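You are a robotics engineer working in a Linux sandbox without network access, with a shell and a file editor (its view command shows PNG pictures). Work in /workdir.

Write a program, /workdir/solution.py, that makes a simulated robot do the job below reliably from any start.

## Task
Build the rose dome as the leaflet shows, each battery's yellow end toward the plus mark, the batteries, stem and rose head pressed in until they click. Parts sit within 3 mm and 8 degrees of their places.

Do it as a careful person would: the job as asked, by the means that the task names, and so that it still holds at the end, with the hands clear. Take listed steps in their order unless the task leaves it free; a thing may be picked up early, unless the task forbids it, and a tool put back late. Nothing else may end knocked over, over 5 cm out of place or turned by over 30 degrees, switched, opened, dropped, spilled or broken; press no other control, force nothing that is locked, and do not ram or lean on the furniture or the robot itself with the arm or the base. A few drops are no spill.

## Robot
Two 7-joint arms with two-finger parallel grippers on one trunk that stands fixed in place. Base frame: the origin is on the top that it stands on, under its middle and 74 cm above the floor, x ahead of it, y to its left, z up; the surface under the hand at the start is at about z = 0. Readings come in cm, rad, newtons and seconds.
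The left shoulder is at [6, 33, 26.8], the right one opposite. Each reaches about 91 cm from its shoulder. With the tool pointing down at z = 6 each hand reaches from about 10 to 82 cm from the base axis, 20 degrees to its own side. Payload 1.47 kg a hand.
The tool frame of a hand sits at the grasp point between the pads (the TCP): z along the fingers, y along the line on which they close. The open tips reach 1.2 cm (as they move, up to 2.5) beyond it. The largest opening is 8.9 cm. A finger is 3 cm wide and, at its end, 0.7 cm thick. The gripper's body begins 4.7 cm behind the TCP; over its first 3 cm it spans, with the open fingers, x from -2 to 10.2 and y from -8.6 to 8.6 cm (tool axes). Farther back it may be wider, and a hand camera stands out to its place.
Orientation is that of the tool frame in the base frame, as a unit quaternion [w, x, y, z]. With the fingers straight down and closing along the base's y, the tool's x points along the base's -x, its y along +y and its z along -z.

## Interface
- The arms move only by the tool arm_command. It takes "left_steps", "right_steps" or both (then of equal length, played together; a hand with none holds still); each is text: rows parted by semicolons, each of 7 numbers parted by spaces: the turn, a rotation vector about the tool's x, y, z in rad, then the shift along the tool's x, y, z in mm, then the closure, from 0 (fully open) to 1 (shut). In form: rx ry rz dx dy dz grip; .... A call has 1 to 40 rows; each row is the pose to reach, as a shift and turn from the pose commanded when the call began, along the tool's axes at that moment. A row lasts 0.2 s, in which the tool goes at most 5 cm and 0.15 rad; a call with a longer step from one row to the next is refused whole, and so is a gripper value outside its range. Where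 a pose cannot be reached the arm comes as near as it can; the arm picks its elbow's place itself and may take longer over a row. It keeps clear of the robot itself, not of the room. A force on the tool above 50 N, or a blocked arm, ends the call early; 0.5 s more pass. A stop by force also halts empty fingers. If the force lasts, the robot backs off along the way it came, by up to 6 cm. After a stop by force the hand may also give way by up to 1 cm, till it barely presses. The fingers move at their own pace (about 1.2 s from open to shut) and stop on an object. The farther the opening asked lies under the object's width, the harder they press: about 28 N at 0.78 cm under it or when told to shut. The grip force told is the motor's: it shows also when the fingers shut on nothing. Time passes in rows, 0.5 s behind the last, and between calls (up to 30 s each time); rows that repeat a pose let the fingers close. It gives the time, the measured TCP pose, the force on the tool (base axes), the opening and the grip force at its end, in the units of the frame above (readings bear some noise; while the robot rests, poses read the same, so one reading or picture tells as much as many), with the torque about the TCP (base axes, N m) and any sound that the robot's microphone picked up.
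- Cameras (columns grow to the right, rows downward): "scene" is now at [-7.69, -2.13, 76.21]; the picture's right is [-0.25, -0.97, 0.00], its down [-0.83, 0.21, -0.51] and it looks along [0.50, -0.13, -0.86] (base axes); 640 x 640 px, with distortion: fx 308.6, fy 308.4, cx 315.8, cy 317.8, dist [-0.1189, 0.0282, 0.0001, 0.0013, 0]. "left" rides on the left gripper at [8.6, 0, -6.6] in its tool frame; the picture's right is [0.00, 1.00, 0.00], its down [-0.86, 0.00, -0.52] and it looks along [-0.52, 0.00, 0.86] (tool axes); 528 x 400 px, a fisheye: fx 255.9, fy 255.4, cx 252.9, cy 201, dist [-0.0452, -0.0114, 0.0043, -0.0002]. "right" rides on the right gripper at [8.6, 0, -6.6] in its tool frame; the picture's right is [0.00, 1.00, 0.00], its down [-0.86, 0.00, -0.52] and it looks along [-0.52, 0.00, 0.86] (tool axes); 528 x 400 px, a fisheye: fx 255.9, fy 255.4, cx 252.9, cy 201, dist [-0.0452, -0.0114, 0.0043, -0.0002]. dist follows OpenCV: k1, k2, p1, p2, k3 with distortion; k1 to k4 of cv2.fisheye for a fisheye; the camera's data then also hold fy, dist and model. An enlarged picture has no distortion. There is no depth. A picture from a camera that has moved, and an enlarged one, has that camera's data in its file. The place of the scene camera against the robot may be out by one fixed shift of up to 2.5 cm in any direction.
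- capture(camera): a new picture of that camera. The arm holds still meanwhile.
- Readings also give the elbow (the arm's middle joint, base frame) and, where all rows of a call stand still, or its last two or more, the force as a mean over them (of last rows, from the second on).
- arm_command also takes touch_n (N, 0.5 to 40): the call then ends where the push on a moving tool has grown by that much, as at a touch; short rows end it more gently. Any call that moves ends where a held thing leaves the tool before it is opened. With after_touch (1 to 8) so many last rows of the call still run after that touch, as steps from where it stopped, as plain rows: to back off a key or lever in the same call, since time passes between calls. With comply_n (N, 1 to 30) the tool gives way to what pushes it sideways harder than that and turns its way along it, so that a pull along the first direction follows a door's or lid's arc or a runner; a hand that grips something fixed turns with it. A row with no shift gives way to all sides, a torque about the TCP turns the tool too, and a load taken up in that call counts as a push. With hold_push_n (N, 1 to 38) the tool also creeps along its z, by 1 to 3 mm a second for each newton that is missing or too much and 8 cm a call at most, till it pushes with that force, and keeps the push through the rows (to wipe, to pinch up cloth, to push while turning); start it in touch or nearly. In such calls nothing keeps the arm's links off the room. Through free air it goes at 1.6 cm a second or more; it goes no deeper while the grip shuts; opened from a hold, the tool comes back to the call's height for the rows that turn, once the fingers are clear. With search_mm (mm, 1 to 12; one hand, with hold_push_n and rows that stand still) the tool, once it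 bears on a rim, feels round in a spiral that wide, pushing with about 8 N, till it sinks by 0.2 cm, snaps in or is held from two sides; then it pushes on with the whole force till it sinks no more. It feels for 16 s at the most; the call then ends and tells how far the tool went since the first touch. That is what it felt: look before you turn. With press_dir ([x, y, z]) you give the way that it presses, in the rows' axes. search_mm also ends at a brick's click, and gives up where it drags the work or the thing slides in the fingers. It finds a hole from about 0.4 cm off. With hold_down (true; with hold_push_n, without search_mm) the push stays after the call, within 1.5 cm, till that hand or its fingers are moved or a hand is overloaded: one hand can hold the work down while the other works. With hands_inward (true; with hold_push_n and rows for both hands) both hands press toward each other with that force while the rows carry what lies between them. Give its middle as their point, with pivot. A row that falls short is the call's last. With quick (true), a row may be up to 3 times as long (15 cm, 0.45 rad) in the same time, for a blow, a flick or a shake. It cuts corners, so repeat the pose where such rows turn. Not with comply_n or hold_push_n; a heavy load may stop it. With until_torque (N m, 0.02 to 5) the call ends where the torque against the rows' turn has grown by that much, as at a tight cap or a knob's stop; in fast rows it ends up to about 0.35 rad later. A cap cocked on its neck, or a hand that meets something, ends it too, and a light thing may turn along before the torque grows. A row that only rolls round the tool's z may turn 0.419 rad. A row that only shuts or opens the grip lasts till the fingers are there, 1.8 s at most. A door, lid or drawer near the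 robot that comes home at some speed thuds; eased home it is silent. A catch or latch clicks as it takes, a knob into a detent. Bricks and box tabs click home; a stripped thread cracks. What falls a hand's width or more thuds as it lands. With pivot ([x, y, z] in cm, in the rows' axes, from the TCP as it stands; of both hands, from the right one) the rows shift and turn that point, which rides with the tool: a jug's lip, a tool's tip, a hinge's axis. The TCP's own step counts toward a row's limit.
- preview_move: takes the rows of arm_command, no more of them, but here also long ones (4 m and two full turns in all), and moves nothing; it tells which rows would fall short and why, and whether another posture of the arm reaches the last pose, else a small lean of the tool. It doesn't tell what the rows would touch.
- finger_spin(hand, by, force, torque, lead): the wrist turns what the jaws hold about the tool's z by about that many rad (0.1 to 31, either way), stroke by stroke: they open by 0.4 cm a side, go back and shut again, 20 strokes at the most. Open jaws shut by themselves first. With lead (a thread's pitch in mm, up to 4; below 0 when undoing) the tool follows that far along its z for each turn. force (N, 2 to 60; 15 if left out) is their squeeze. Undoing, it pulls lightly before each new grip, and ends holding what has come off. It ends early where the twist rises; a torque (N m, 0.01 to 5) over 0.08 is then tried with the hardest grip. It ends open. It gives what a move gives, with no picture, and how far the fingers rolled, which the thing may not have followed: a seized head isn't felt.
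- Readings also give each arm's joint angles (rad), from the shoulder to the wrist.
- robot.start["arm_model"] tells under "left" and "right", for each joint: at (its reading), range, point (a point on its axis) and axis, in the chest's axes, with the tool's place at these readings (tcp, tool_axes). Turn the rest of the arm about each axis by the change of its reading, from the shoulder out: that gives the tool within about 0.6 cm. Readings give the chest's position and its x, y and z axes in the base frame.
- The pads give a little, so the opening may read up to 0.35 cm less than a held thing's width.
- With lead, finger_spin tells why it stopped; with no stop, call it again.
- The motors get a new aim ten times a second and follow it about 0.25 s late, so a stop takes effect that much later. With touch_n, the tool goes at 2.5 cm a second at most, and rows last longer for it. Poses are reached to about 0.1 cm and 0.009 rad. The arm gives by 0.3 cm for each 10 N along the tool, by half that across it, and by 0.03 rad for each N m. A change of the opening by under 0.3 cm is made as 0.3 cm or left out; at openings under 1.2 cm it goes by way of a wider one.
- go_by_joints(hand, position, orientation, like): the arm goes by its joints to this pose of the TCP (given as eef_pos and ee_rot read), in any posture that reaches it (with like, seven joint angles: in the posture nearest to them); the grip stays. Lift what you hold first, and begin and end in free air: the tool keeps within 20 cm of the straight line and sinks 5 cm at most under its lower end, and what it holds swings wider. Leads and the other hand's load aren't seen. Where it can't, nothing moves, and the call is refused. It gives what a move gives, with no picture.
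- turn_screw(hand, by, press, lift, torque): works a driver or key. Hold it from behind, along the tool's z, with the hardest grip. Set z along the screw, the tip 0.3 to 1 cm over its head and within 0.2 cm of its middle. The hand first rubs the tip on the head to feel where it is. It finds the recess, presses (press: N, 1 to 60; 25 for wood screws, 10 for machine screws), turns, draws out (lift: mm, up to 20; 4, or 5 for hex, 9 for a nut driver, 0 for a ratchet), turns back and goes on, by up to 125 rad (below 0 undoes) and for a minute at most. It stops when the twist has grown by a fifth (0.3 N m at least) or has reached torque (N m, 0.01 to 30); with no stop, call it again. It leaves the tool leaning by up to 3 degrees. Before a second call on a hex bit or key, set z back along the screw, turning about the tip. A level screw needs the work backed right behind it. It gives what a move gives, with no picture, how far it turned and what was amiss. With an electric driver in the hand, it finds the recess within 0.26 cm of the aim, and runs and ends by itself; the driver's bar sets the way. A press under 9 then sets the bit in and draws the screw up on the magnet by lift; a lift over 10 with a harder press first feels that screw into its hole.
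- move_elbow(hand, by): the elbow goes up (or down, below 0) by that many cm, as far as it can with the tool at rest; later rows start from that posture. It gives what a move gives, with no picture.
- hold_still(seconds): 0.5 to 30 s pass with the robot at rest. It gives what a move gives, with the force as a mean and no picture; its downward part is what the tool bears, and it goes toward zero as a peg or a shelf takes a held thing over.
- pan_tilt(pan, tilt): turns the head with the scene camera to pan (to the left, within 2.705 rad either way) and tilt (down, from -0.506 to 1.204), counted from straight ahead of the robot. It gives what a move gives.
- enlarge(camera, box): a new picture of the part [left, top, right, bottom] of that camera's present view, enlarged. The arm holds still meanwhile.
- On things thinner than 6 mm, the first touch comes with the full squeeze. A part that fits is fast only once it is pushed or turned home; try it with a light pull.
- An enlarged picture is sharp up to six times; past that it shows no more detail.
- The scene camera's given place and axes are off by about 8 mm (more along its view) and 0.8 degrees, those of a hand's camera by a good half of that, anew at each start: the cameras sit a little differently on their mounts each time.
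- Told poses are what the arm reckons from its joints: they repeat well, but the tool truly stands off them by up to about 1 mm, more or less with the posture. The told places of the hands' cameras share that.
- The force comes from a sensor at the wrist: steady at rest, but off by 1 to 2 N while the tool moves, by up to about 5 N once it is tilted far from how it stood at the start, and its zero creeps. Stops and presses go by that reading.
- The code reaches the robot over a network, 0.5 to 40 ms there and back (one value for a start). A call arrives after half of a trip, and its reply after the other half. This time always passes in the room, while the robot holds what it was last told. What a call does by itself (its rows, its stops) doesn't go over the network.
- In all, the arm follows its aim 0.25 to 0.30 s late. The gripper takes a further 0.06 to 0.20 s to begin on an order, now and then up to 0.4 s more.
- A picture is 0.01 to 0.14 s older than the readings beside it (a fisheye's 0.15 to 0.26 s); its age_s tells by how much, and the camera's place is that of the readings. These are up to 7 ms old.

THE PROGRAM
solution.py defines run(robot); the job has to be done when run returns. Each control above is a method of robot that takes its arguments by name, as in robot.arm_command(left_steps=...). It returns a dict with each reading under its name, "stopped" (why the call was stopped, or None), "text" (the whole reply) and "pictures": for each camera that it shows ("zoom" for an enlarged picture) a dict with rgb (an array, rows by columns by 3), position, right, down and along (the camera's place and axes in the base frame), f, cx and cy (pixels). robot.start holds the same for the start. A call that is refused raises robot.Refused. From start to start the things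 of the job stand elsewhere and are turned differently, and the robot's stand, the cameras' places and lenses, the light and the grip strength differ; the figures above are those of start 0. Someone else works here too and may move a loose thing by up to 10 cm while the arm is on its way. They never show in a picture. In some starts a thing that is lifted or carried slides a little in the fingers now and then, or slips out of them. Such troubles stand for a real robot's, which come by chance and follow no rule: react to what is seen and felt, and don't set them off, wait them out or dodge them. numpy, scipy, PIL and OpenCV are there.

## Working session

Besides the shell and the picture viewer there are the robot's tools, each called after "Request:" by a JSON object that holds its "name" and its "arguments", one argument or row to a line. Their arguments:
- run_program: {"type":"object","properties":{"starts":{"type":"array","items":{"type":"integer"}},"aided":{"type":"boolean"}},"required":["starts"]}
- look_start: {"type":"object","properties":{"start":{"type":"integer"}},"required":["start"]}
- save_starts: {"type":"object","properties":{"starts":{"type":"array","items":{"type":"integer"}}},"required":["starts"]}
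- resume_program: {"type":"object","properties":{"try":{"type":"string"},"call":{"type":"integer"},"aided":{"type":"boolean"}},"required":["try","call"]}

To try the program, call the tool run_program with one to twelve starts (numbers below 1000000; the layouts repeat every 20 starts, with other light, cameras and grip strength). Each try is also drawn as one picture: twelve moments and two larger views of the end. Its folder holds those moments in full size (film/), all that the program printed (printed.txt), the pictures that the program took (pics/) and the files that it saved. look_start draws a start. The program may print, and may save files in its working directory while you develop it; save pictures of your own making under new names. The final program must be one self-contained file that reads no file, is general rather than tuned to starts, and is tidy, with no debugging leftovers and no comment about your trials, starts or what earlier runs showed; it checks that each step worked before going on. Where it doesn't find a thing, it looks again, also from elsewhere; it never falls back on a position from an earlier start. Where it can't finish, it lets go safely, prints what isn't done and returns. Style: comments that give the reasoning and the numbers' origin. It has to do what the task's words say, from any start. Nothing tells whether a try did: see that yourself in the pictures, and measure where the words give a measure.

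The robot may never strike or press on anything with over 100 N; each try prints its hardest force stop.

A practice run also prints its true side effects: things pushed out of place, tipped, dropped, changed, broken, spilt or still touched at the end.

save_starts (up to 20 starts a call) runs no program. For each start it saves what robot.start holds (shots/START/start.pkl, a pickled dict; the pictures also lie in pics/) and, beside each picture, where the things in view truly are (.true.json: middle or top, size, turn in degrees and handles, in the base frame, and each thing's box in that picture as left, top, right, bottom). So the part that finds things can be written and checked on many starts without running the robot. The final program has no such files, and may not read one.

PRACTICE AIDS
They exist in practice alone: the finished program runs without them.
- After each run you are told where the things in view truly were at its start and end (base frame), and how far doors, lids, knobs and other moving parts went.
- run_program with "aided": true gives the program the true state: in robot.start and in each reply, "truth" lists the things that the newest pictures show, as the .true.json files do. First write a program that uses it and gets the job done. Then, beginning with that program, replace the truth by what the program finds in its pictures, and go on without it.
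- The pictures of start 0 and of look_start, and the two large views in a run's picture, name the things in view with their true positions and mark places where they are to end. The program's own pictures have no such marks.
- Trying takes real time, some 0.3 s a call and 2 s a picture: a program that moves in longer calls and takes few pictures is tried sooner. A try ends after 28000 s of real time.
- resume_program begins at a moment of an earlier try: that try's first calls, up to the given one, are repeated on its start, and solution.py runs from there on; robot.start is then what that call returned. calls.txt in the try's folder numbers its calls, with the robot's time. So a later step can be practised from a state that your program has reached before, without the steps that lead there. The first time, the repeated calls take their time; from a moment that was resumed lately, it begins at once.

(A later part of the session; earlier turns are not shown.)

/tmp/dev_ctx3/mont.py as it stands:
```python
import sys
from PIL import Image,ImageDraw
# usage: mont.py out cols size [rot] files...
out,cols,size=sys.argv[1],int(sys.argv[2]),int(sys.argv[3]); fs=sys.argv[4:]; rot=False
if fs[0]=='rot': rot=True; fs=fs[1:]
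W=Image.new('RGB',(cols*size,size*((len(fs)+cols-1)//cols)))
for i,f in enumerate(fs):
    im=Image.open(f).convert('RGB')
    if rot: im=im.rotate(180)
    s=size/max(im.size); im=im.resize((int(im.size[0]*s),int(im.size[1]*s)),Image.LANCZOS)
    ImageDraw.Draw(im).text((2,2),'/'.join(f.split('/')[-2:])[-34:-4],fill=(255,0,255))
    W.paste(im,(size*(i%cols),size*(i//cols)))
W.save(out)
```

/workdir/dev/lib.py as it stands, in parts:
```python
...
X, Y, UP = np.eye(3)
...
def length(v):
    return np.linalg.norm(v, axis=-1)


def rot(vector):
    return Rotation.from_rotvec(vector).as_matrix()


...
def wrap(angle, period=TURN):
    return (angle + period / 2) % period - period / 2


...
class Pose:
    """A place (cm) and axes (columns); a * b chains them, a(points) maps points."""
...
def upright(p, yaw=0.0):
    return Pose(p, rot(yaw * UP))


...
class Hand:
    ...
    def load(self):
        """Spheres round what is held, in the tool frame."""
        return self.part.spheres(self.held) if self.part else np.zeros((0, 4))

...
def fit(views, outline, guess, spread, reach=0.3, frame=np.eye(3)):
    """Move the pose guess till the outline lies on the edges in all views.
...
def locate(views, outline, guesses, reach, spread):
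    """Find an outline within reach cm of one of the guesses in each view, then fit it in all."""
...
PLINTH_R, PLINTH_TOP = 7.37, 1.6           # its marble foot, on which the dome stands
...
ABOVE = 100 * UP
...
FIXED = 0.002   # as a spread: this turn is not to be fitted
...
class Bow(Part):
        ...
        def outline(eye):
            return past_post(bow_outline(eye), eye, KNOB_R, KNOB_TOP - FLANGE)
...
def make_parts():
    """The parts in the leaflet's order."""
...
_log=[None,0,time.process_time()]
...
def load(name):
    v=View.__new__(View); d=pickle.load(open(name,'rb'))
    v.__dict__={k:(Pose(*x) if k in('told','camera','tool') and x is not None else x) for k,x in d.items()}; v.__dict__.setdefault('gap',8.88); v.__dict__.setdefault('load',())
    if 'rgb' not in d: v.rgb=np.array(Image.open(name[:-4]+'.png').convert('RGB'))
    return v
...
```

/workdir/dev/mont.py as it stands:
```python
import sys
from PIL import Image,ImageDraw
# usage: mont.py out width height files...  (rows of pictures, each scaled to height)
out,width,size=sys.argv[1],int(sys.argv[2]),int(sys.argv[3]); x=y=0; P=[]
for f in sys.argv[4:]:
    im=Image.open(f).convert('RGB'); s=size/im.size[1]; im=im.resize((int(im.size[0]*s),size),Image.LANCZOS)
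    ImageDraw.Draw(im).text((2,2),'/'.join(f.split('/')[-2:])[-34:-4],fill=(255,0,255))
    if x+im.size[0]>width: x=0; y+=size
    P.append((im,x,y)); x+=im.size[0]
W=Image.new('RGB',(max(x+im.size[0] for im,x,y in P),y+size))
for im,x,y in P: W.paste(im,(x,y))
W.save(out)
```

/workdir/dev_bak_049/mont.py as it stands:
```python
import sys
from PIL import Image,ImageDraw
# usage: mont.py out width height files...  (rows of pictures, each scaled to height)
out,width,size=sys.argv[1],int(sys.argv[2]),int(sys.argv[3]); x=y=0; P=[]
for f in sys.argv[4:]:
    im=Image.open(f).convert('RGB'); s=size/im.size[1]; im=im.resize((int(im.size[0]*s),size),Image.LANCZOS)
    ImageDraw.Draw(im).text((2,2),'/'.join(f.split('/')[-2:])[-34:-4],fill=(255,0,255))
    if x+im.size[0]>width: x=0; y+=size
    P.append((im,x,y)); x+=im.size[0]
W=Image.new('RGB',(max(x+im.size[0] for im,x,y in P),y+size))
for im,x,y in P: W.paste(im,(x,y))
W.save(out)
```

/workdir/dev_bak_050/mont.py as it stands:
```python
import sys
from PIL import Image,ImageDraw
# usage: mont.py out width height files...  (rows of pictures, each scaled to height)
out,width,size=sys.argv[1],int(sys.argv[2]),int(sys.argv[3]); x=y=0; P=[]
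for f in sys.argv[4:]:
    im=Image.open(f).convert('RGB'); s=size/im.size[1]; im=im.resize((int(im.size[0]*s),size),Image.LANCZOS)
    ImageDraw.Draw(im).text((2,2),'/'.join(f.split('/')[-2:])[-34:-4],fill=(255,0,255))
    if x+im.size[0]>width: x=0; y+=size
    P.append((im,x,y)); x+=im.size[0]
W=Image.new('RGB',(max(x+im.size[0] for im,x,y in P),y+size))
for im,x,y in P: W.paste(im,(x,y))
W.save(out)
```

View /tmp/m.png

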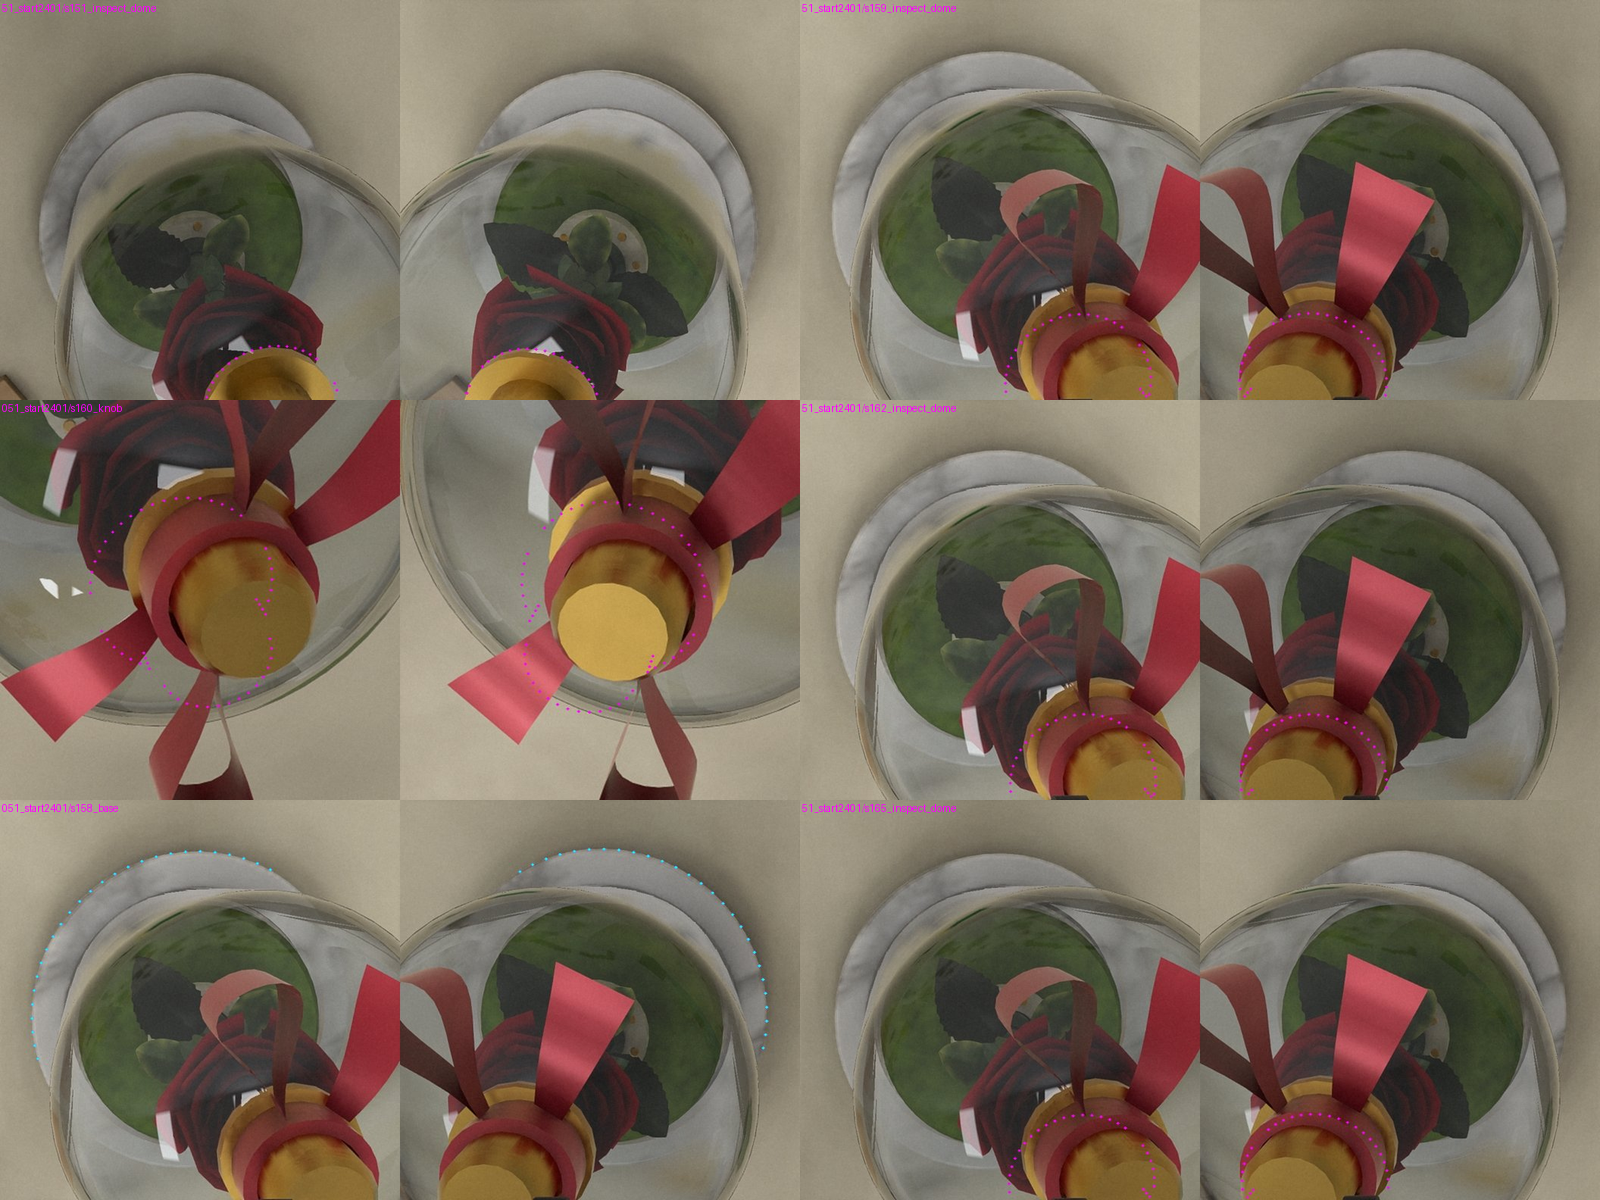

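```bash
cd /workdir && cat > /tmp/domes.py <<'EOF'
import sys,glob,re; sys.path.insert(0,'/workdir/dev')
from lib import *
import lib; lib._log[0]=open('/tmp/l.txt','w')
rows=[]
for f in sorted(glob.glob('runs/04[3-9]*/m*_inspect_dome.pkl')+glob.glob('runs/05*/m*_inspect_dome.pkl')):
    d,n=f.rsplit('/m',1); k=int(n[:3])
    if '2401' in d and k>166: continue
    try: b=pickle.load(open(f'{d}/m{k-1:03d}_base.pkl','rb'))[1]
    except Exception: continue
    base=Pose(*b); V=[load(f'{d}/v{n[:-4]}{i}.pkl') for i in (0,1)]
    due=base*Pose(PLINTH_TOP*UP)
    pose,s=locate(V, dome_foot_outline, [due], 0.9, [0.3, 0.3, FIXED, FIXED, FIXED, FIXED])
    c=[v.camera.p-base.p for v in V]
    print(d[5:],k,'r',[round(float(length(x[:2])),1) for x in c],'h',round(c[0][2]),'off',(pose.p-due.p)[:2],'s %.2f'%s)
EOF
python3 /tmp/domes.py
```

```text
043_start120 74 r [9.7, 9.8] h 34 off [-0.02  0.07] s 0.93
043_start120 82 r [9.6, 9.6] h 34 off [-0.04  0.02] s 0.74
043_start121 75 r [10.1, 9.8] h 33 off [0.05 0.1 ] s 0.83
043_start121 83 r [10.3, 10.0] h 33 off [0.05 0.1 ] s 0.79
043_start122 76 r [10.2, 9.9] h 34 off [-0.07  0.04] s 0.82
043_start123 75 r [9.2, 9.1] h 33 off [ 0.01 -0.08] s 0.80
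043_start123 87 r [9.7, 10.4] h 34 off [-0.01 -0.07] s 0.75
043_start124 74 r [9.4, 9.3] h 33 off [0.03 0.11] s 0.76
043_start125 75 r [10.0, 9.9] h 34 off [-0.02 -0.04] s 0.79
043_start125 87 r [9.6, 9.8] h 34 off [ 0.01 -0.03] s 0.67
043_start126 78 r [9.4, 9.2] h 33 off [0.05 0.04] s 0.94
043_start126 86 r [9.2, 9.5] h 33 off [0.06 0.04] s 0.90
043_start127 83 r [10.1, 9.7] h 34 off [0.02 0.15] s 0.82
043_start127 103 r [9.7, 9.7] h 33 off [0.   0.08] s 0.70
043_start128 73 r [9.9, 9.9] h 34 off [ 0.  -0.1] s 0.85
043_start128 81 r [9.3, 9.9] h 33 off [ 0.01 -0.11] s 0.60
043_start129 73 r [11.0, 11.1] h 33 off [0.02 0.01] s 0.86
043_start129 93 r [9.7, 9.6] h 33 off [ 0.05 -0.02] s 0.65
047_start130 75 r [9.1, 8.9] h 33 off [0.02 0.06] s 0.80
047_start130 83 r [11.2, 11.5] h 31 off [0.02 0.06] s 0.81
047_start131 73 r [9.2, 9.2] h 33 off [ 0.16 -0.06] s 0.79
047_start131 76 r [9.2, 9.1] h 33 off [ 0.03 -0.  ] s 0.74
047_start131 84 r [9.1, 9.3] h 33 off [-0.02  0.03] s 0.82
047_start132 75 r [10.1, 10.0] h 34 off [-0.06  0.08] s 0.87
047_start132 83 r [13.9, 14.1] h 30 off [-0.09  0.05] s 0.95
047_start133 73 r [9.4, 9.6] h 33 off [ 0.1  -0.12] s 0.79
047_start133 81 r [9.6, 9.7] h 33 off [ 0.08 -0.14] s 0.73
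047_start133 84 r [9.8, 9.5] h 33 off [ 0.05 -0.01] s 0.73
047_start135 73 r [9.1, 9.1] h 33 off [ 0.   -0.04] s 0.83
047_start135 81 r [9.8, 9.7] h 34 off [ 0.   -0.02] s 0.82
047_start136 74 r [10.1, 9.7] h 33 off [0.14 0.04] s 0.77
047_start136 82 r [11.0, 11.2] h 31 off [ 0.11 -0.01] s 0.83
047_start137 77 r [9.1, 9.0] h 34 off [ 0.12 -0.05] s 0.75
047_start137 85 r [9.2, 9.1] h 33 off [ 0.11 -0.04] s 0.82
047_start138 76 r [10.1, 10.3] h 34 off [0.04 0.06] s 0.80
047_start138 84 r [9.7, 9.8] h 34 off [ 0.1  -0.14] s 0.76
047_start138 87 r [10.0, 9.7] h 34 off [0.06 0.02] s 0.75
047_start139 83 r [9.7, 10.2] h 34 off [ 0.1  -0.01] s 0.80
047_start139 91 r [10.4, 9.8] h 34 off [ 0.06 -0.01] s 0.67
049_start2205 90 r [9.6, 9.7] h 34 off [ 0.03 -0.08] s 0.74
049_start2205 98 r [7.9, 8.1] h 36 off [ 0.03 -0.14] s 0.55
049_start2310 97 r [9.8, 9.4] h 34 off [ 0.01 -0.11] s 0.78
049_start2310 112 r [10.1, 9.7] h 34 off [ 0.02 -0.12] s 0.81
049_start2319 134 r [9.9, 9.6] h 34 off [ 0.11 -0.05] s 0.72
049_start2319 149 r [9.4, 9.8] h 34 off [ 0.09 -0.04] s 0.67
050_start140 91 r [9.9, 9.8] h 34 off [ 0.12 -0.14] s 0.73
050_start140 94 r [9.7, 9.9] h 34 off [0.   0.01] s 0.70
050_start140 102 r [9.8, 9.6] h 34 off [-0.01 -0.02] s 0.72
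050_start141 84 r [10.0, 10.1] h 34 off [ 0.13 -0.04] s 0.72
050_start141 92 r [8.2, 8.3] h 35 off [ 0.14 -0.09] s 0.73
050_start141 95 r [8.1, 8.2] h 36 off [ 0.02 -0.1 ] s 0.74
050_start142 93 r [9.7, 9.6] h 33 off [0.01 0.02] s 0.81
050_start142 101 r [11.6, 11.4] h 32 off [0.02 0.02] s 0.88
050_start143 84 r [9.6, 9.1] h 33 off [-0.04  0.05] s 0.75
050_start143 92 r [10.0, 10.1] h 34 off [-0.04  0.01] s 0.43
050_start144 91 r [9.0, 9.4] h 34 off [-0.    0.03] s 0.73
050_start144 99 r [11.3, 11.1] h 32 off [0.04 0.01] s 0.82
050_start145 88 r [9.2, 9.0] h 33 off [-0.07 -0.02] s 0.77
050_start145 96 r [7.7, 7.8] h 36 off [-0.08 -0.07] s 0.74
050_start146 98 r [9.6, 9.4] h 33 off [-0.03  0.02] s 0.86
050_start146 106 r [9.6, 9.9] h 33 off [-0.01  0.01] s 0.88
050_start147 87 r [9.4, 9.3] h 34 off [ 0.08 -0.08] s 0.83
050_start147 99 r [9.4, 9.4] h 34 off [ 0.07 -0.07] s 0.85
050_start148 88 r [9.5, 9.4] h 34 off [-0.04 -0.09] s 0.89
050_start148 96 r [9.5, 9.8] h 33 off [-0.05 -0.08] s 0.76
050_start149 84 r [10.2, 9.8] h 34 off [0.04 0.05] s 0.85
050_start149 92 r [14.1, 13.9] h 30 off [0.02 0.03] s 0.93
050_start153 91 r [9.3, 8.9] h 33 off [0.   0.09] s 0.74
050_start153 99 r [9.4, 9.3] h 33 off [0.   0.06] s 0.69
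050_start158 88 r [10.1, 10.0] h 34 off [-0.05 -0.06] s 0.86
050_start158 96 r [9.5, 9.4] h 32 off [-0.04 -0.07] s 0.80
051_start2401 151 r [9.2, 9.2] h 34 off [-0.09 -0.11] s 0.72
051_start2401 159 r [7.6, 7.4] h 36 off [-0.77  0.4 ] s 0.31
051_start2401 162 r [7.7, 7.4] h 36 off [-0.76  0.43] s 0.41
051_start2401 165 r [7.6, 7.4] h 36 off [-0.74  0.41] s 0.46
051_start2407 106 r [9.8, 10.1] h 34 off [ 0.07 -0.09] s 0.84
051_start2407 114 r [11.7, 11.5] h 32 off [ 0.04 -0.1 ] s 0.90
051_start2504 112 r [9.2, 8.9] h 33 off [0.02 0.12] s 0.78
051_start2505 124 r [10.2, 10.0] h 34 off [ 0.11 -0.12] s 0.79
051_start2505 127 r [9.9, 10.1] h 34 off [-0.04 -0.06] s 0.80
051_start2509 121 r [9.9, 9.7] h 34 off [0.13 0.04] s 0.83
```

```bash
cd /workdir && grep -h VERDICT runs/050*/log.txt runs/051*/log.txt | cut -c1-260; cat dev/stats.py; python3 dev/stats.py runs/050* runs/047* | cut -c1-200
```

```text
VERDICT cover z4.4 d0.1, ring z5.8 y1, pair z7.8 y15, trio z9.5 y-2, star z11.0 y-1, dome z12.0 d0.1, bow z21.0 y4, battery z3.5 y0, battery z3.5 y0, stem z8.7 d0.0, head z14.7 d0.1
VERDICT cover z4.4 d0.1, ring z5.8 y0, pair z1.9 y15, trio z0.9 y6, star z0.6 y-25, dome z10.4 d40.8, bow z1.4 y-11, battery z3.5 y0, stem z0.5 d33.1 t93, head z3.6 d30.5 t123
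VERDICT cover z4.4 d0.0, ring z5.8 y0, pair z0.9 y8, trio z0.9 y1, star z0.6 y14, dome z10.4 d25.3, bow z1.4 y19, battery z3.5 y0, battery z3.4 y0, stem z1.2 d25.0 t104, head z2.2 d19.3 t84
VERDICT cover z4.4 d0.0, ring z5.8 y0, pair z7.8 y-10, trio z9.5 y-2, star z11.0 y0, dome z12.0 d0.1, bow z21.0 y-2, stem z8.7 d0.0, head z14.7 d0.2
VERDICT cover z4.4 d0.1, ring z5.8 y0, pair z1.0 y-54 t66, trio z1.9 y12, star z0.6 y-6, dome z10.4 d41.8, bow z1.4 y-34, stem z8.7 d0.0, head z2.0 d28.8 t77
VERDICT cover z4.4 d0.1, ring z5.8 y0, pair z1.9 y9, trio z0.9 y-28, star z0.6 y-18, dome z10.4 d26.6, bow z1.4 y-41, battery z3.5 y0, battery z3.5 y-1, stem z8.7 d0.0, head z2.3 d40.0 t88
VERDICT cover z4.4 d0.1, ring z5.8 y0, pair z0.9 y66 t178, trio z0.9 y16, star z0.6 y28, dome z10.4 d36.7, bow z1.4 y55, battery z3.5 y1, battery z3.5 y1, stem z8.7 d0.0, head z3.3 d30.6 t86
VERDICT cover z4.4 d0.0, ring z5.8 y0, pair z7.8 y0, trio z9.5 y0, star z11.0 y0, dome z12.0 d0.1, bow z2.6 y-61 t90, head z14.7 d0.1
VERDICT cover z4.4 d0.1, ring z5.8 y0, pair z7.8 y1, trio z9.5 y0, star z11.0 y0, dome z12.0 d0.1, bow z1.4 y34, head z14.7 d0.1
VERDICT cover z4.4 d0.0, ring z5.8 y0, pair z7.8 y2, trio z9.5 y14, star z11.0 y0, dome z12.0 d0.1, bow z1.4 y-64, head z14.7 d0.1
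import sys,re,collections
S=collections.defaultdict(list)
for d in sys.argv[1:]:
    part=None
    for l in open(d+'/log.txt'):
        w=l.split()
        if not w: continue
        if w[0]=='=====': part=w[-2]
        m=re.search(r'score (\S+)',l)
        if m and w[0] in('gauge','base','held','inspect') and float(m.group(1))>0: S[part,w[0]].append((float(m.group(1)),d.split('/')[-1].replace('start','')))
for k,v in S.items():
    v.sort(); print(*k,len(v),'med %.2f'%v[len(v)//2][0],*['%.2f(%s)'%x if x[0]<.42 else '%.2f'%x[0] for x in v[:4]])
battery gauge 52 med 0.74 0.55 0.55 0.58 0.59
battery base 87 med 0.75 0.60 0.62 0.62 0.64
battery held 45 med 0.87 0.58 0.69 0.73 0.74
battery inspect 43 med 0.55 0.45 0.45 0.47 0.48
cover gauge 22 med 0.74 0.66 0.67 0.69 0.71
cover base 42 med 0.73 0.61 0.62 0.62 0.63
cover held 21 med 0.83 0.33(050_144) 0.70 0.70 0.71
cover inspect 21 med 0.75 0.62 0.63 0.67 0.70
ring gauge 23 med 0.99 0.72 0.96 0.97 0.98
ring base 45 med 0.62 0.36(050_142) 0.52 0.52 0.53
ring held 23 med 0.64 0.14(050_142) 0.37(050_142) 0.60 0.61
ring inspect 22 med 0.97 0.82 0.85 0.94 0.94
stem gauge 21 med 0.96 0.87 0.88 0.91 0.93
stem base 42 med 0.58 0.42 0.43 0.49 0.53
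stem held 21 med 0.89 0.77 0.79 0.80 0.85
stem inspect 21 med 0.86 0.80 0.83 0.83 0.84
pair gauge 24 med 0.63 0.51 0.55 0.55 0.58
pair base 46 med 0.66 0.47 0.50 0.51 0.53
pair held 23 med 0.56 0.30(050_153) 0.33(050_143) 0.34(047_133) 0.47
pair inspect 23 med 0.70 0.60 0.61 0.63 0.64
trio gauge 23 med 0.66 0.50 0.50 0.56 0.62
trio base 44 med 0.60 0.47 0.48 0.52 0.53
trio held 22 med 0.64 0.55 0.57 0.59 0.60
trio inspect 22 med 0.68 0.61 0.62 0.63 0.64
star gauge 23 med 0.59 0.51 0.57 0.57 0.57
star base 42 med 0.60 0.48 0.49 0.52 0.52
star held 21 med 0.54 0.49 0.50 0.50 0.52
star inspect 21 med 0.60 0.52 0.56 0.58 0.58
head gauge 32 med 0.98 0.40(047_135) 0.49 0.60 0.77
head base 42 med 0.67 0.52 0.54 0.54 0.54
head held 21 med 1.00 0.84 0.86 0.86 0.97
head inspect 21 med 1.00 1.00 1.00 1.00 1.00
dome gauge 21 med 0.75 0.65 0.69 0.70 0.71
dome base 44 med 0.81 0.35(047_132) 0.35(050_143) 0.38(047_130) 0.38(050_149)
dome held 21 med 0.73 0.64 0.64 0.65 0.68
dome inspect 23 med 0.79 0.70 0.73 0.73 0.73
bow gauge 22 med 0.71 0.42 0.63 0.65 0.66
bow base 46 med 0.85 0.44 0.44 0.45 0.52
bow held 22 med 0.59 0.46 0.46 0.47 0.48
bow inspect 46 med 0.70 0.39(050_143) 0.45 0.45 0.46
```

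```bash
cd /workdir && for s in 2407 2401 2509; do echo "## $s"; grep -E "^(=====|TROUBLE|inspect|held|lowered|closed|SEARCH|DROPPED|TRUE)" runs/051_start$s/log.txt | awk '/===== leaf pair/{p=1} /===== rose/{p=0} p' | cut -c1-150 | tail -42; done
```

```text
## 2407
===== leaf pair 546.9
closed 1.35 28.6 off [ 0.05 -0.   -0.02] F [0.  0.  0.3]
DROPPED leaf pair [36.06 26.52  9.65] [-0.48  1.24  0.  ]
TROUBLE leaf pair the leaf pair was dropped
===== leaf pair 585.6
TRUE leaf pair ([30.8, 28.5, 1.0], 66)
TROUBLE leaf pair the fingers met something on their way down
===== leaf pair 706.0
TROUBLE leaf pair the fingers met something on their way down
===== leaf pair 730.5
closed 1.35 27.9 off [ 0.01  0.01 -0.01] F [-0.2 -0.4  0.5]
held [-0.05  0.05 -0.  ] [ 0.29  0.33 -0.44] score 0.62 gap 1.35
lowered [-0.04  0.08  1.73] F [-0.6  0.2  1.6] M [0.03, -0.08, -0.06] 1.35 3
lowered [-0.03  0.08  1.72] F [-0.9  0.2  2. ] M [0.03, -0.01, -0.05] 1.35 6
lowered [-0.02  0.08  1.73] F [-0.5  0.4  2.4] M [0.02, -0.02, -0.04] 1.35 4
lowered [-0.02  0.08  1.71] F [-0.9  0.3  2.8] M [0.03, -0.01, -0.05] 1.35 9
inspect [ 0.03 -0.   -0.03] turn 5.4 score 0.55
===== leaf trio 799.1
closed 4.95 27.8 off [0.04 0.15 0.21] F [-0.6 -0.2  4. ]
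held [-0.18 -0.09  0.01] [-0.3   0.81  0.08] score 0.63 gap 4.95
lowered [ 0.05 -0.07  2.  ] F [-0.2 -1.4 -0.5] M [-0.08, -0.05, 0.0] 4.72 3
lowered [ 0.07 -0.06  1.98] F [-0.5 -1.7  0.5] M [-0.08, -0.01, 0.0] 4.72 6
lowered [ 0.08 -0.07  1.98] F [-0.2 -1.1  0.5] M [-0.05, 0.01, 0.0] 4.72 4
lowered [ 0.09 -0.05  1.98] F [-0.3 -1.5  0.4] M [0.0, -0.01, 0.0] 4.72 9
inspect [-0.01 -0.01  0.03] turn 7.2 score 0.68
TROUBLE leaf trio it sits loose, 0.0 cm and 7 degrees off its place
===== leaf trio 853.0
closed 4.75 27.6 off [-0.    0.01  0.02] F [-2.5  0.3  0.5]
held [-0.08  0.09  0.01] [0.77 0.44 3.39] score 0.57 gap 4.75
lowered [ 0.04  0.01 -0.04] F [ 0.2 -0.3  0.6] M [-0.01, -0.01, -0.02] 4.75 3
inspect [ 0.02  0.05 -0.03] turn 2.1 score 0.64
===== sepal star 907.8
closed 3.43 28.4 off [-0.02 -0.01  0.  ] F [-0.2 -0.1  0.3]
held [ 0.05 -0.02  0.01] [-0.37 -0.14  0.13] score 0.57 gap 3.43
lowered [-0.01 -0.04 -0.13] F [-0.9  0.2  0.6] M [-0.04, -0.05, -0.02] 3.43 3
inspect [-0.01 -0.02 -0.15] turn 0.9 score 0.61
## 2401
lowered [-0.01  0.09  0.63] F [0.  0.5 1.1] M [0.07, 0.12, -0.07] 1.37 3
TRUE leaf pair ([21.5, 48.6, 0.9], 178)
closed 1.37 27.9 off [0.08 0.01 0.05] F [1.7 0.1 3. ]
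lowered [-0.    0.07  0.57] F [-0.3  0.8  1.3] M [0.05, 0.13, -0.07] 1.37 3
TRUE leaf pair ([21.5, 48.7, 0.9], 178)
closed 1.37 27.6 off [-0.   -0.09  0.05] F [ 0.9 -0.4  1. ]
lowered [0.   0.08 0.58] F [0.3 0.3 0.8] M [0.03, 0.06, -0.04] 1.37 3
TRUE leaf pair ([21.4, 48.3, 0.9], 178)
closed 1.37 28.5 off [0.07 0.03 0.04] F [1.2 0.  1.5]
lowered [-0.05  0.05  0.59] F [-0.1 -0.1  1.1] M [0.02, 0.1, -0.05] 1.37 3
TRUE leaf pair ([21.4, 48.6, 0.9], 178)
closed 1.37 27.7 off [0.09 0.   0.03] F [0.9 0.3 3. ]
lowered [0.06 0.02 0.55] F [-0.2  0.2  0.9] M [0.04, 0.06, -0.01] 1.37 3
TRUE leaf pair ([21.7, 48.3, 0.9], 178)
TROUBLE leaf pair it does not come to stand on its foot
===== leaf pair 1282.8
closed 1.37 27.9 off [ 0.06 -0.01  0.06] F [0.6 0.3 2.8]
lowered [-0.03  0.03  0.57] F [-0.2  0.5  0.7] M [0.01, 0.06, -0.05] 1.37 3
TRUE leaf pair ([21.5, 48.7, 0.9], 178)
closed 1.37 27.7 off [ 0.04 -0.03  0.08] F [0.8 0.1 1.7]
lowered [-0.01  0.09  0.58] F [0.  0.5 1.2] M [0.04, 0.05, -0.01] 1.37 3
TRUE leaf pair ([22.4, 48.5, 1.0], 71)
closed 1.37 27.5 off [-0.02 -0.05 -0.03] F [0.2 0.1 0.1]
held [0.06 0.04 0.01] [ 0.22 -0.4  -0.7 ] score 0.77 gap 1.37
lowered [0.04 0.01 1.86] F [0.1 0.6 1. ] M [-0.02, 0.02, -0.03] 1.37 3
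lowered [0.03 0.01 1.87] F [-0.1  0.8  1.5] M [0.0, 0.02, -0.02] 1.37 6
lowered [0.01 0.03 1.83] F [-0.1  0.9  1. ] M [0.0, 0.03, -0.05] 1.37 4
lowered [0.03 0.04 1.86] F [-0.2  0.8  2. ] M [-0.03, 0.02, -0.03] 1.37 9
inspect [0.01 0.01 0.01] turn 0.4 score 0.45
===== leaf trio 1529.8
closed 4.86 27.5 off [ 0.02  0.04 -0.01] F [0.  0.2 0.7]
held [0.01 0.   0.01] [-0.08 -0.69  2.72] score 0.57 gap 4.86
lowered [-0.01  0.01 -0.  ] F [-0.2  0.3  0.6] M [-0.05, 0.03, 0.03] 4.83 3
inspect [ 0.02 -0.07  0.03] turn 1.5 score 0.74
===== sepal star 1588.4
closed 3.46 28.1 off [-0.04 -0.03  0.05] F [0.3 0.7 0.8]
held [-0.02 -0.04  0.  ] [ 0.03  1.05 -0.75] score 0.53 gap 3.46
lowered [ 0.02 -0.12  0.99] F [-0.4 -0.8  0.7] M [-0.12, 0.09, 0.0] 3.38 3
lowered [ 0.   -0.09  0.98] F [ 0.2 -1.4  0.2] M [-0.16, 0.07, 0.0] 3.38 6
lowered [ 0.02 -0.09  0.98] F [ 0.2 -0.5  0.6] M [-0.13, 0.08, 0.0] 3.38 4
lowered [ 0.03 -0.14  0.96] F [-0.6 -1.8  0.6] M [-0.28, 0.16, -0.02] 3.38 9
inspect [ 0.07 -0.01 -0.06] turn 0.2 score 0.62
## 2509
===== leaf pair 570.9
closed 1.35 27.9 off [-0.03  0.07 -0.01] F [0.2 0.9 0.3]
held [ 0.05 -0.   -0.  ] [-0.05 -0.13  0.19] score 0.61 gap 1.35
lowered [-0.03  0.05  5.62] F [-0.4 -0.6  0.5] M [-0.17, -0.03, -0.03] 1.35 3
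lowered [-0.02  0.05  5.62] F [-0.4 -0.4  0.5] M [-0.19, -0.03, -0.04] 1.35 6
SEARCH [ 0.   -0.1  -0.02]  stopped in row 3 (right hand): it sank and bears again, or is held from two sides; the commanded pose is now the measured 
lowered [ 0.01 -0.09 -0.02] F [-0.1 -0.4  0.3] M [-0.2, 0.02, -0.05] 1.35 4
inspect [-0.04  0.03 -0.03] turn 0.1 score 0.68
===== leaf trio 648.7
closed 4.75 26.9 off [-0.01 -0.01  0.04] F [ 0.2 -0.3 -0.1]
DROPPED leaf trio [33.36 10.77 13.21] [ 1.1  -0.47  0.  ]
TROUBLE leaf trio the leaf trio was dropped
===== leaf trio 694.9
TRUE leaf trio ([34.2, 8.6, 0.9], 0)
closed 4.85 27.9 off [ 0.06 -0.06  0.18] F [-0.9  0.5  5.1]
held [-0.1   0.22  0.01] [ 0.28 -0.34  3.55] score 0.60 gap 4.85
lowered [ 0.   -0.05  3.77] F [-0.3  0.3  0.9] M [0.07, 0.06, 0.0] 4.85 3
lowered [ 0.01 -0.08  3.77] F [-0.5  1.   0.9] M [0.09, 0.09, 0.01] 4.85 6
SEARCH [-0.08  0.11 -0.07]  stopped in row 3 (left hand): it sank and bears again, or is held from two sides; the commanded pose is now the measured o
lowered [-0.08  0.1  -0.07] F [-0.3  0.   0.9] M [0.05, 0.04, 0.01] 4.85 4
inspect [ 0.04 -0.   -0.04] turn 1.1 score 0.76
===== sepal star 799.0
closed 3.43 27.5 off [ 0.06  0.02 -0.  ] F [0.3 1.  0.1]
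DROPPED sepal star [18.86 -6.21 17.05] [0.3 1.4 0. ]
TROUBLE sepal star the sepal star was dropped
===== sepal star 841.0
TRUE sepal star ([23.6, 14.5, 0.5], 178)
closed 1.32 28.1 off [0.02 0.01 0.07] F [-0.2  0.   2.6]
lowered [-0.01  0.02  0.07] F [-0.1 -0.2  0.7] M [0.08, -0.02, -0.01] 1.29 3
TRUE sepal star ([41.7, -14.1, 0.5], 178)
closed 1.29 27.8 off [0.04 0.01 0.06] F [1.2 1.1 0. ]
lowered [-0.01  0.06  0.21] F [-0.8  0.   1.1] M [-0.23, -0.03, 0.01] 1.29 3
TRUE sepal star ([40.5, -12.0, 0.5], 178)
closed 1.29 27.2 off [ 0.01 -0.06  0.01] F [0.7 1.4 1.9]
lowered [0.01 0.03 0.13] F [0.  0.1 0.7] M [-0.24, -0.03, 0.0] 1.29 3
TRUE sepal star ([40.0, -10.5, 0.6], 0)
closed 3.43 27.6 off [ 0.04 -0.    0.01] F [0.7 1.  0.1]
held [-0.01 -0.05  0.  ] [-0.1   0.26  0.17] score 0.49 gap 3.43
lowered [-0.01 -0.02 -0.12] F [ 0.1 -0.2  0.8] M [-0.08, 0.11, -0.01] 3.43 3
inspect [-0.03 -0.04 -0.03] turn 0.9 score 0.57
```

```bash
cd /workdir && ls runs/050_start140 | grep -v -E "^[smv][0-9]{3}_|^cp" ; cat dev/sum.py; python3 dev/mont.py /tmp/m.png 1600 400 runs/051_start2401/s*_inspect_pair.jpg runs/051_start2401/s*_inspect_star.jpg runs/051_start2509/s*_inspect_star.jpg runs/051_start2407/s*_inspect_star.jpg runs/050_start140/s*_inspect_star.jpg runs/050_start141/s*_inspect_trio.jpg
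```

```text
calls.txt
film
film.png
log.txt
pics
printed.txt
solution.py
# one line per part of each run: python3 dev/sum.py runs/032*
import sys,re
for d in sys.argv[1:]:
    print('##',d.split('/')[-1]); line=''
    def br(l,k=0): return re.sub(r'\s+',' ',re.findall(r'\[([^]]*)\]',l)[k]).strip().replace('0.','.')
    for l in open(d+'/log.txt'):
        w=l.split()
        if not w: continue
        sc=re.search(r'score (\S+)',l); sc=sc and sc.group(1)[-3:]
        if w[0]=='=====':
            if line: print(line)
            line=w[-2]+':'
        elif w[0]=='tips': line+=' '+l.strip()
        elif w[0]=='gauge': line+=f' g{sc}'
        elif w[0]=='closed': line+=' c'+w[1]
        elif w[0]=='glance' and w[1]=='base' and line and not line.startswith(' '): line+=' '+w[2][0].upper()
        elif w[0]=='base': line+=f' b{sc}z{br(l).split()[2]}'
        elif w[0]=='held': line+=f' h[{br(l)}]{sc}'
        elif w[0]=='lowered': line+=' v'+br(l).split()[2]
        elif w[0]=='SEARCH': line+=f' S[{br(l)}]'
        elif w[0]=='press': F=br(l,1).split()[2]; line=re.sub(r' p[-\d.]+$','',line)+' p'+F
        elif w[0]=='HEARD': line+=' *'+w[1]
        elif w[0]=='inspect': line+=f' i[{br(l)}]t{w[-3]} {sc}'
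        elif w[0] in('SLIP','TROUBLE','GAVE','FIND','MAKE','END','MOVED'): line+=' <'+re.sub(r'\s+',' ',l.strip())[:110]+'>'
        elif w[0] in('SHORT','TRAVEL','refused') or w[0]=='STOP' and 'it sank' not in l: line+=' !'+w[0]
    print(line)
```

View /tmp/m.png

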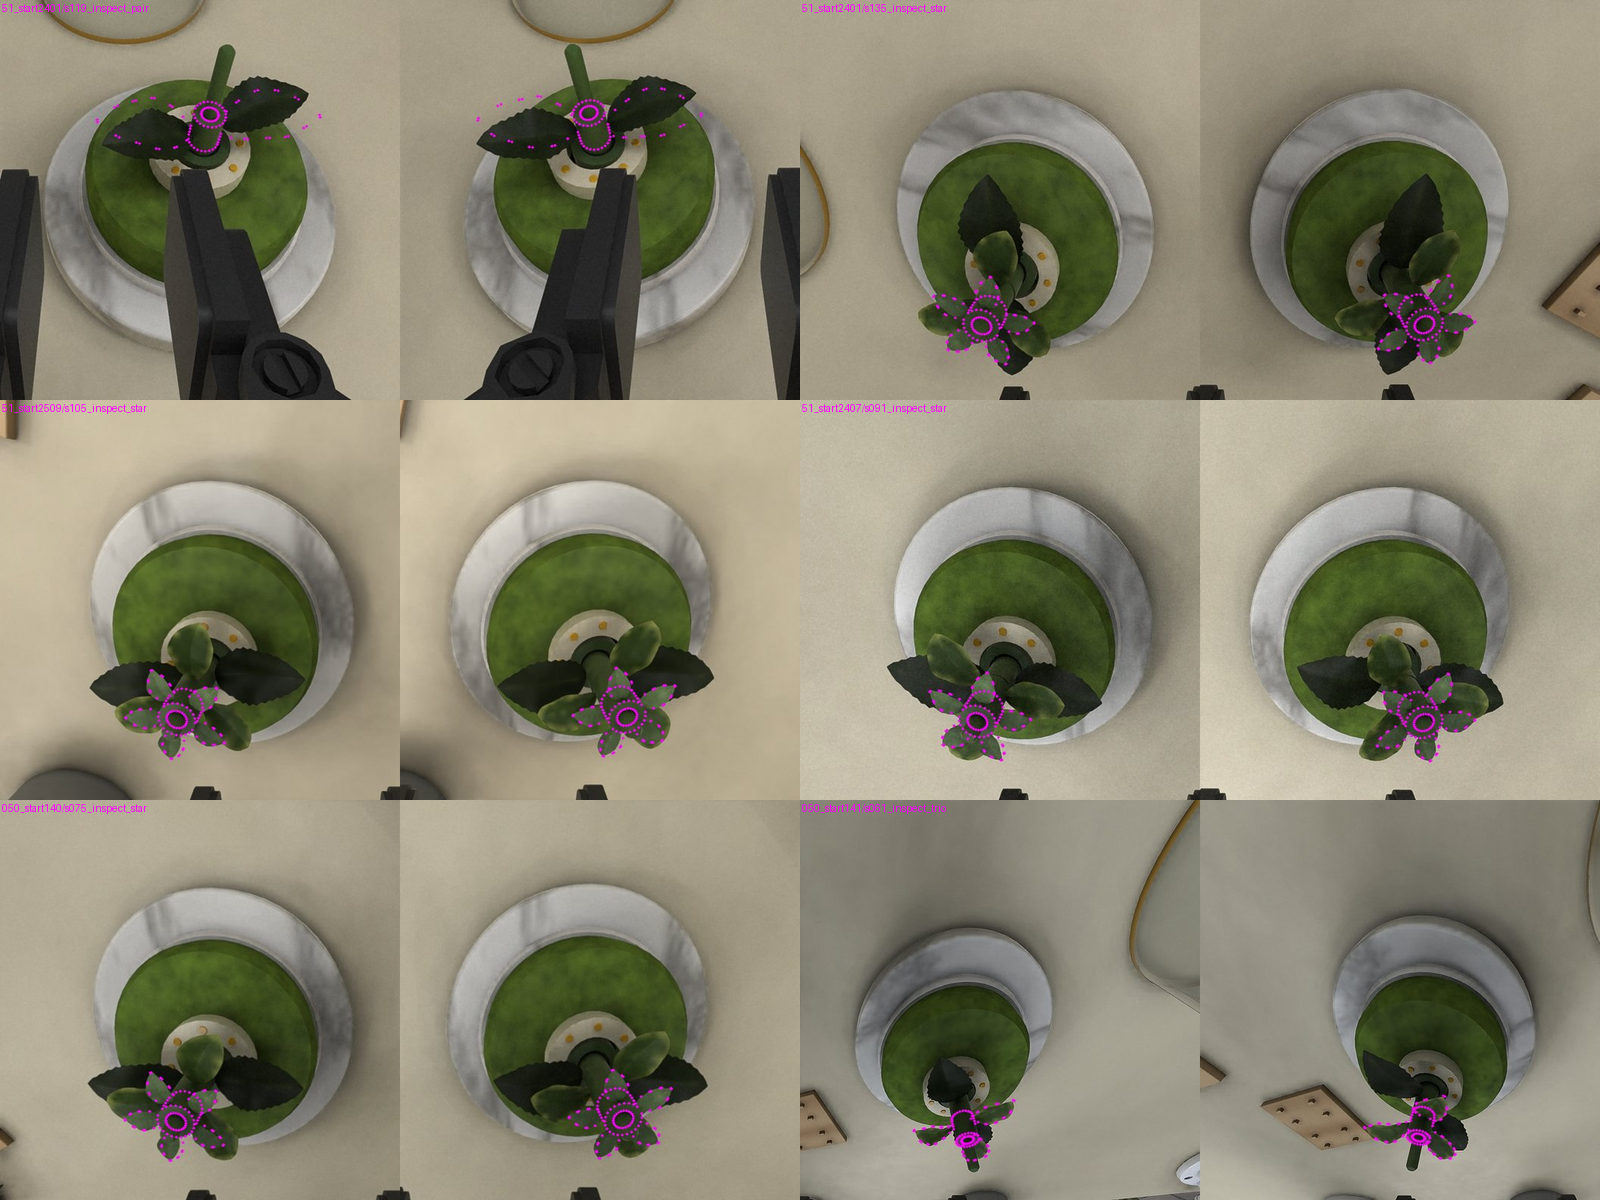

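```bash
cd /workdir && cat > /tmp/leafyaw.py <<'EOF'
import sys,glob,re; sys.path.insert(0,'/workdir/dev')
from lib import *
import lib; lib._log[0]=open('/tmp/l.txt','w')
P=make_parts(); L={'pair':P[5],'trio':P[6],'star':P[7]}; N={'pair':44-4,'trio':60,'star':60}
def turn_of(part,views,due,n):
    rows=part.outline(ABOVE)[:n]*([1]*9+[0]*3)
    half=np.pi/part.turns
    yaws=np.linspace(-half,half,int(2*half/0.09)+1)
    res=[fit(views,lambda eye:rows,due*Pose(R=rot(t*UP)),[.05,.05,.08,FIXED,FIXED,.05],.2) for t in yaws]
    res=[(s,np.degrees(wrap(p.yaw-due.yaw,2*half))) for p,s in res]; res.sort(reverse=True)
    sec=next((r for r in res if abs(wrap(r[1]-res[0][1],np.degrees(2*half)))>6),(0,0))
    return res[0],sec
for d in sorted(sum((glob.glob('runs/'+a) for a in sys.argv[1:]),[])):
    out=[]
    for f in sorted(glob.glob(d+'/m*_inspect_*.pkl')):
        n=f.rsplit('/m',1)[1]; k=int(n[:3]); nm=n[:-4].split('_')[-1]
        if nm not in L: continue
        base=Pose(*pickle.load(open(f'{d}/m{k-1:03d}_base.pkl','rb'))[1]); V=[load(f'{d}/v{n[:-4]}{i}.pkl') for i in (0,1)]
        s=[]
        for q in L:
            b,c=turn_of(L[q],V,base*upright(L[q].height*UP,0),N[q]); s.append('%s%+.0f %.2f/%.2f'%(q[0],b[1],b[0],c[0]))
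            if q==nm: break
        out.append(' '.join(s).replace('0.','.'))
    if out: print(d[5:].replace('start',''),' | '.join(out),flush=True)
EOF
(time python3 /tmp/leafyaw.py '051*' '050*4[0-4]') 2>&1 | cut -c1-250
```

```text
050_140 p+6 .70/.24 | p-0 .60/.25 | p+0 .43/.33 t-1 .68/.31 | p-0 .49/.29 t-1 .56/.36 s+1 .68/.37
050_141 p+1 .80/.27 | p+0 .72/.33 t-0 .76/.36 | p+1 .48/.27 t-1 .60/.34 s-1 .71/.29
050_142 p+4 .58/.27 | p+4 .51/.28 t-2 .52/.29 | p+4 .44/.28 t-2 .52/.39 s-1 .75/.41
050_143 p-1 .62/.27 | p-1 .71/.37 t-1 .68/.32 | p-3 .53/.34 t+1 .56/.37 s-4 .59/.39
050_144 p-1 .57/.23 | p-0 .53/.32 t-1 .64/.34 | p-0 .56/.33 t-1 .70/.35 s-2 .61/.36
051_2401 p+15 .86/.34 | p+15 .61/.44 t-1 .80/.44 | p+16 .47/.30 t-1 .52/.38 s-1 .68/.35
051_2407 p-9 .62/.24 | p-10 .61/.29 t-7 .67/.30 | p-9 .67/.32 t-2 .73/.35 | p-10 .42/.35 t-2 .63/.33 s-0 .58/.31
051_2504 p-0 .56/.23 | p-1 .53/.30 t-6 .60/.39 | p-1 .42/.30 t-0 .67/.36 | p-0 .62/.29 t-1 .59/.34 s-0 .61/.28
051_2505 p-1 .57/.26 | p-0 .49/.24 t-1 .68/.31 | p+1 .67/.25 t-0 .61/.32 s-1 .74/.32
051_2509 p+1 .70/.25 | p+0 .71/.29 t-1 .77/.30 | p+3 .62/.27 t+14 .61/.33 s-1 .65/.34

real	0m33.013s
user	0m32.804s
sys	0m0.171s
```

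```bash
cd /workdir && python3 /tmp/leafyaw.py '050*4[5-9]' '050*15*' '047*' '043*' 2>&1 | cut -c1-250
```

```text
043_120 p+0 .79/.30 | p+1 .46/.25 t-1 .66/.27 | p+0 .59/.25 t-1 .59/.35 s-0 .72/.29
043_121 p-0 .70/.21 | p-0 .68/.27 t+0 .82/.30 | p-1 .49/.30 t-0 .58/.35 s-1 .74/.35
043_122 p-1 .64/.28 | p-0 .45/.25 t+0 .68/.35 | p-1 .49/.24 t-1 .42/.37 s-2 .66/.29
043_123 p+1 .56/.20 | p-0 .57/.25 t-2 .47/.35 | p-0 .48/.29 t+2 .56/.32 s-1 .52/.37
043_124 p-0 .59/.19 | p+0 .60/.32 t-1 .71/.31 | p+1 .45/.24 t-1 .63/.29 s+4 .39/.36
043_125 p+2 .76/.27 | p+1 .62/.27 t-0 .62/.31 | p+1 .61/.32 t-1 .55/.34 s-2 .67/.33
043_126 p-0 .62/.28 | p-1 .64/.37 t-4 .64/.34 | p-0 .54/.29 t-5 .64/.38 s-3 .50/.46
043_127 p-1 .66/.28 | p+0 .42/.29 t-0 .64/.29 | p-0 .48/.30 t+2 .46/.32 s-1 .55/.29
043_128 p+1 .73/.22 | p+1 .62/.29 t+0 .64/.31 | p+1 .55/.23 t+1 .60/.32 s-1 .46/.31
043_129 p+0 .71/.23 | p+1 .60/.35 t-2 .65/.32 | p+0 .75/.34 t-2 .61/.38 s-1 .76/.38
047_130 p-1 .71/.28 | p-1 .58/.31 t-2 .61/.34 | p-2 .61/.40 t-8 .56/.53 s-1 .64/.40
047_131 p+0 .82/.29 | p-0 .49/.24 t-0 .74/.32 | p+0 .70/.37 t+1 .58/.32 s-1 .82/.39
047_132 p+0 .78/.27 | p-1 .44/.27 t+0 .67/.26 | p-1 .41/.25 t+0 .50/.29 s+0 .64/.25
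047_133 p-0 .59/.21 | p+0 .73/.25 t-0 .72/.32 | p-0 .48/.24 t-1 .57/.32 s-1 .78/.29
047_135 p+1 .55/.38 | p+1 .56/.27 t-1 .68/.32 | p-1 .41/.28 t-2 .48/.35 s-1 .58/.30
047_136 p+5 .79/.29 | p+4 .73/.29 t-3 .60/.32 | p+5 .56/.30 t-3 .64/.29 s-5 .45/.38
047_137 p+1 .76/.29 | p+0 .71/.29 t+0 .72/.39 | p+1 .59/.40 t+0 .56/.39 s-1 .73/.34
047_138 p+3 .73/.27 | p+3 .69/.27 t-4 .80/.31 | p+3 .54/.30 t-2 .52/.33 s+4 .43/.39
047_139 p-6 .76/.27 | p-1 .53/.27 | p-2 .64/.37 t+1 .71/.42 | p-4 .47/.28 t-1 .47/.28 s+1 .50/.32
050_145 p+1 .79/.28 | p+0 .65/.25 t+0 .64/.45 | p-0 .58/.35 t+1 .50/.41 s+0 .64/.32
050_146 p-1 .61/.28 | p-2 .66/.32 t-6 .66/.39 | p-0 .49/.27 t-1 .72/.29 | p-0 .45/.27 t-2 .62/.31 s-1 .75/.37
050_147 p+0 .68/.26 | p+1 .45/.25 t-0 .66/.32 | p-1 .59/.27 t-1 .72/.33 s-0 .63/.26
050_148 p-1 .60/.27 | p-4 .34/.24 t-0 .66/.29 | p-2 .60/.29 t-1 .62/.33 s-5 .49/.36
050_149 p+0 .68/.26 | p+1 .59/.29 t+0 .65/.34 | p-0 .79/.39 t+2 .54/.39 s-1 .84/.30
050_153 p+0 .62/.19 | p-0 .60/.31 t-0 .69/.35 | p-0 .52/.23 t-0 .63/.32 s-1 .79/.33
050_158 p-4 .83/.27 | p-5 .75/.31 t-4 .74/.30 | p-5 .49/.26 t-3 .47/.32 s-4 .48/.31
```

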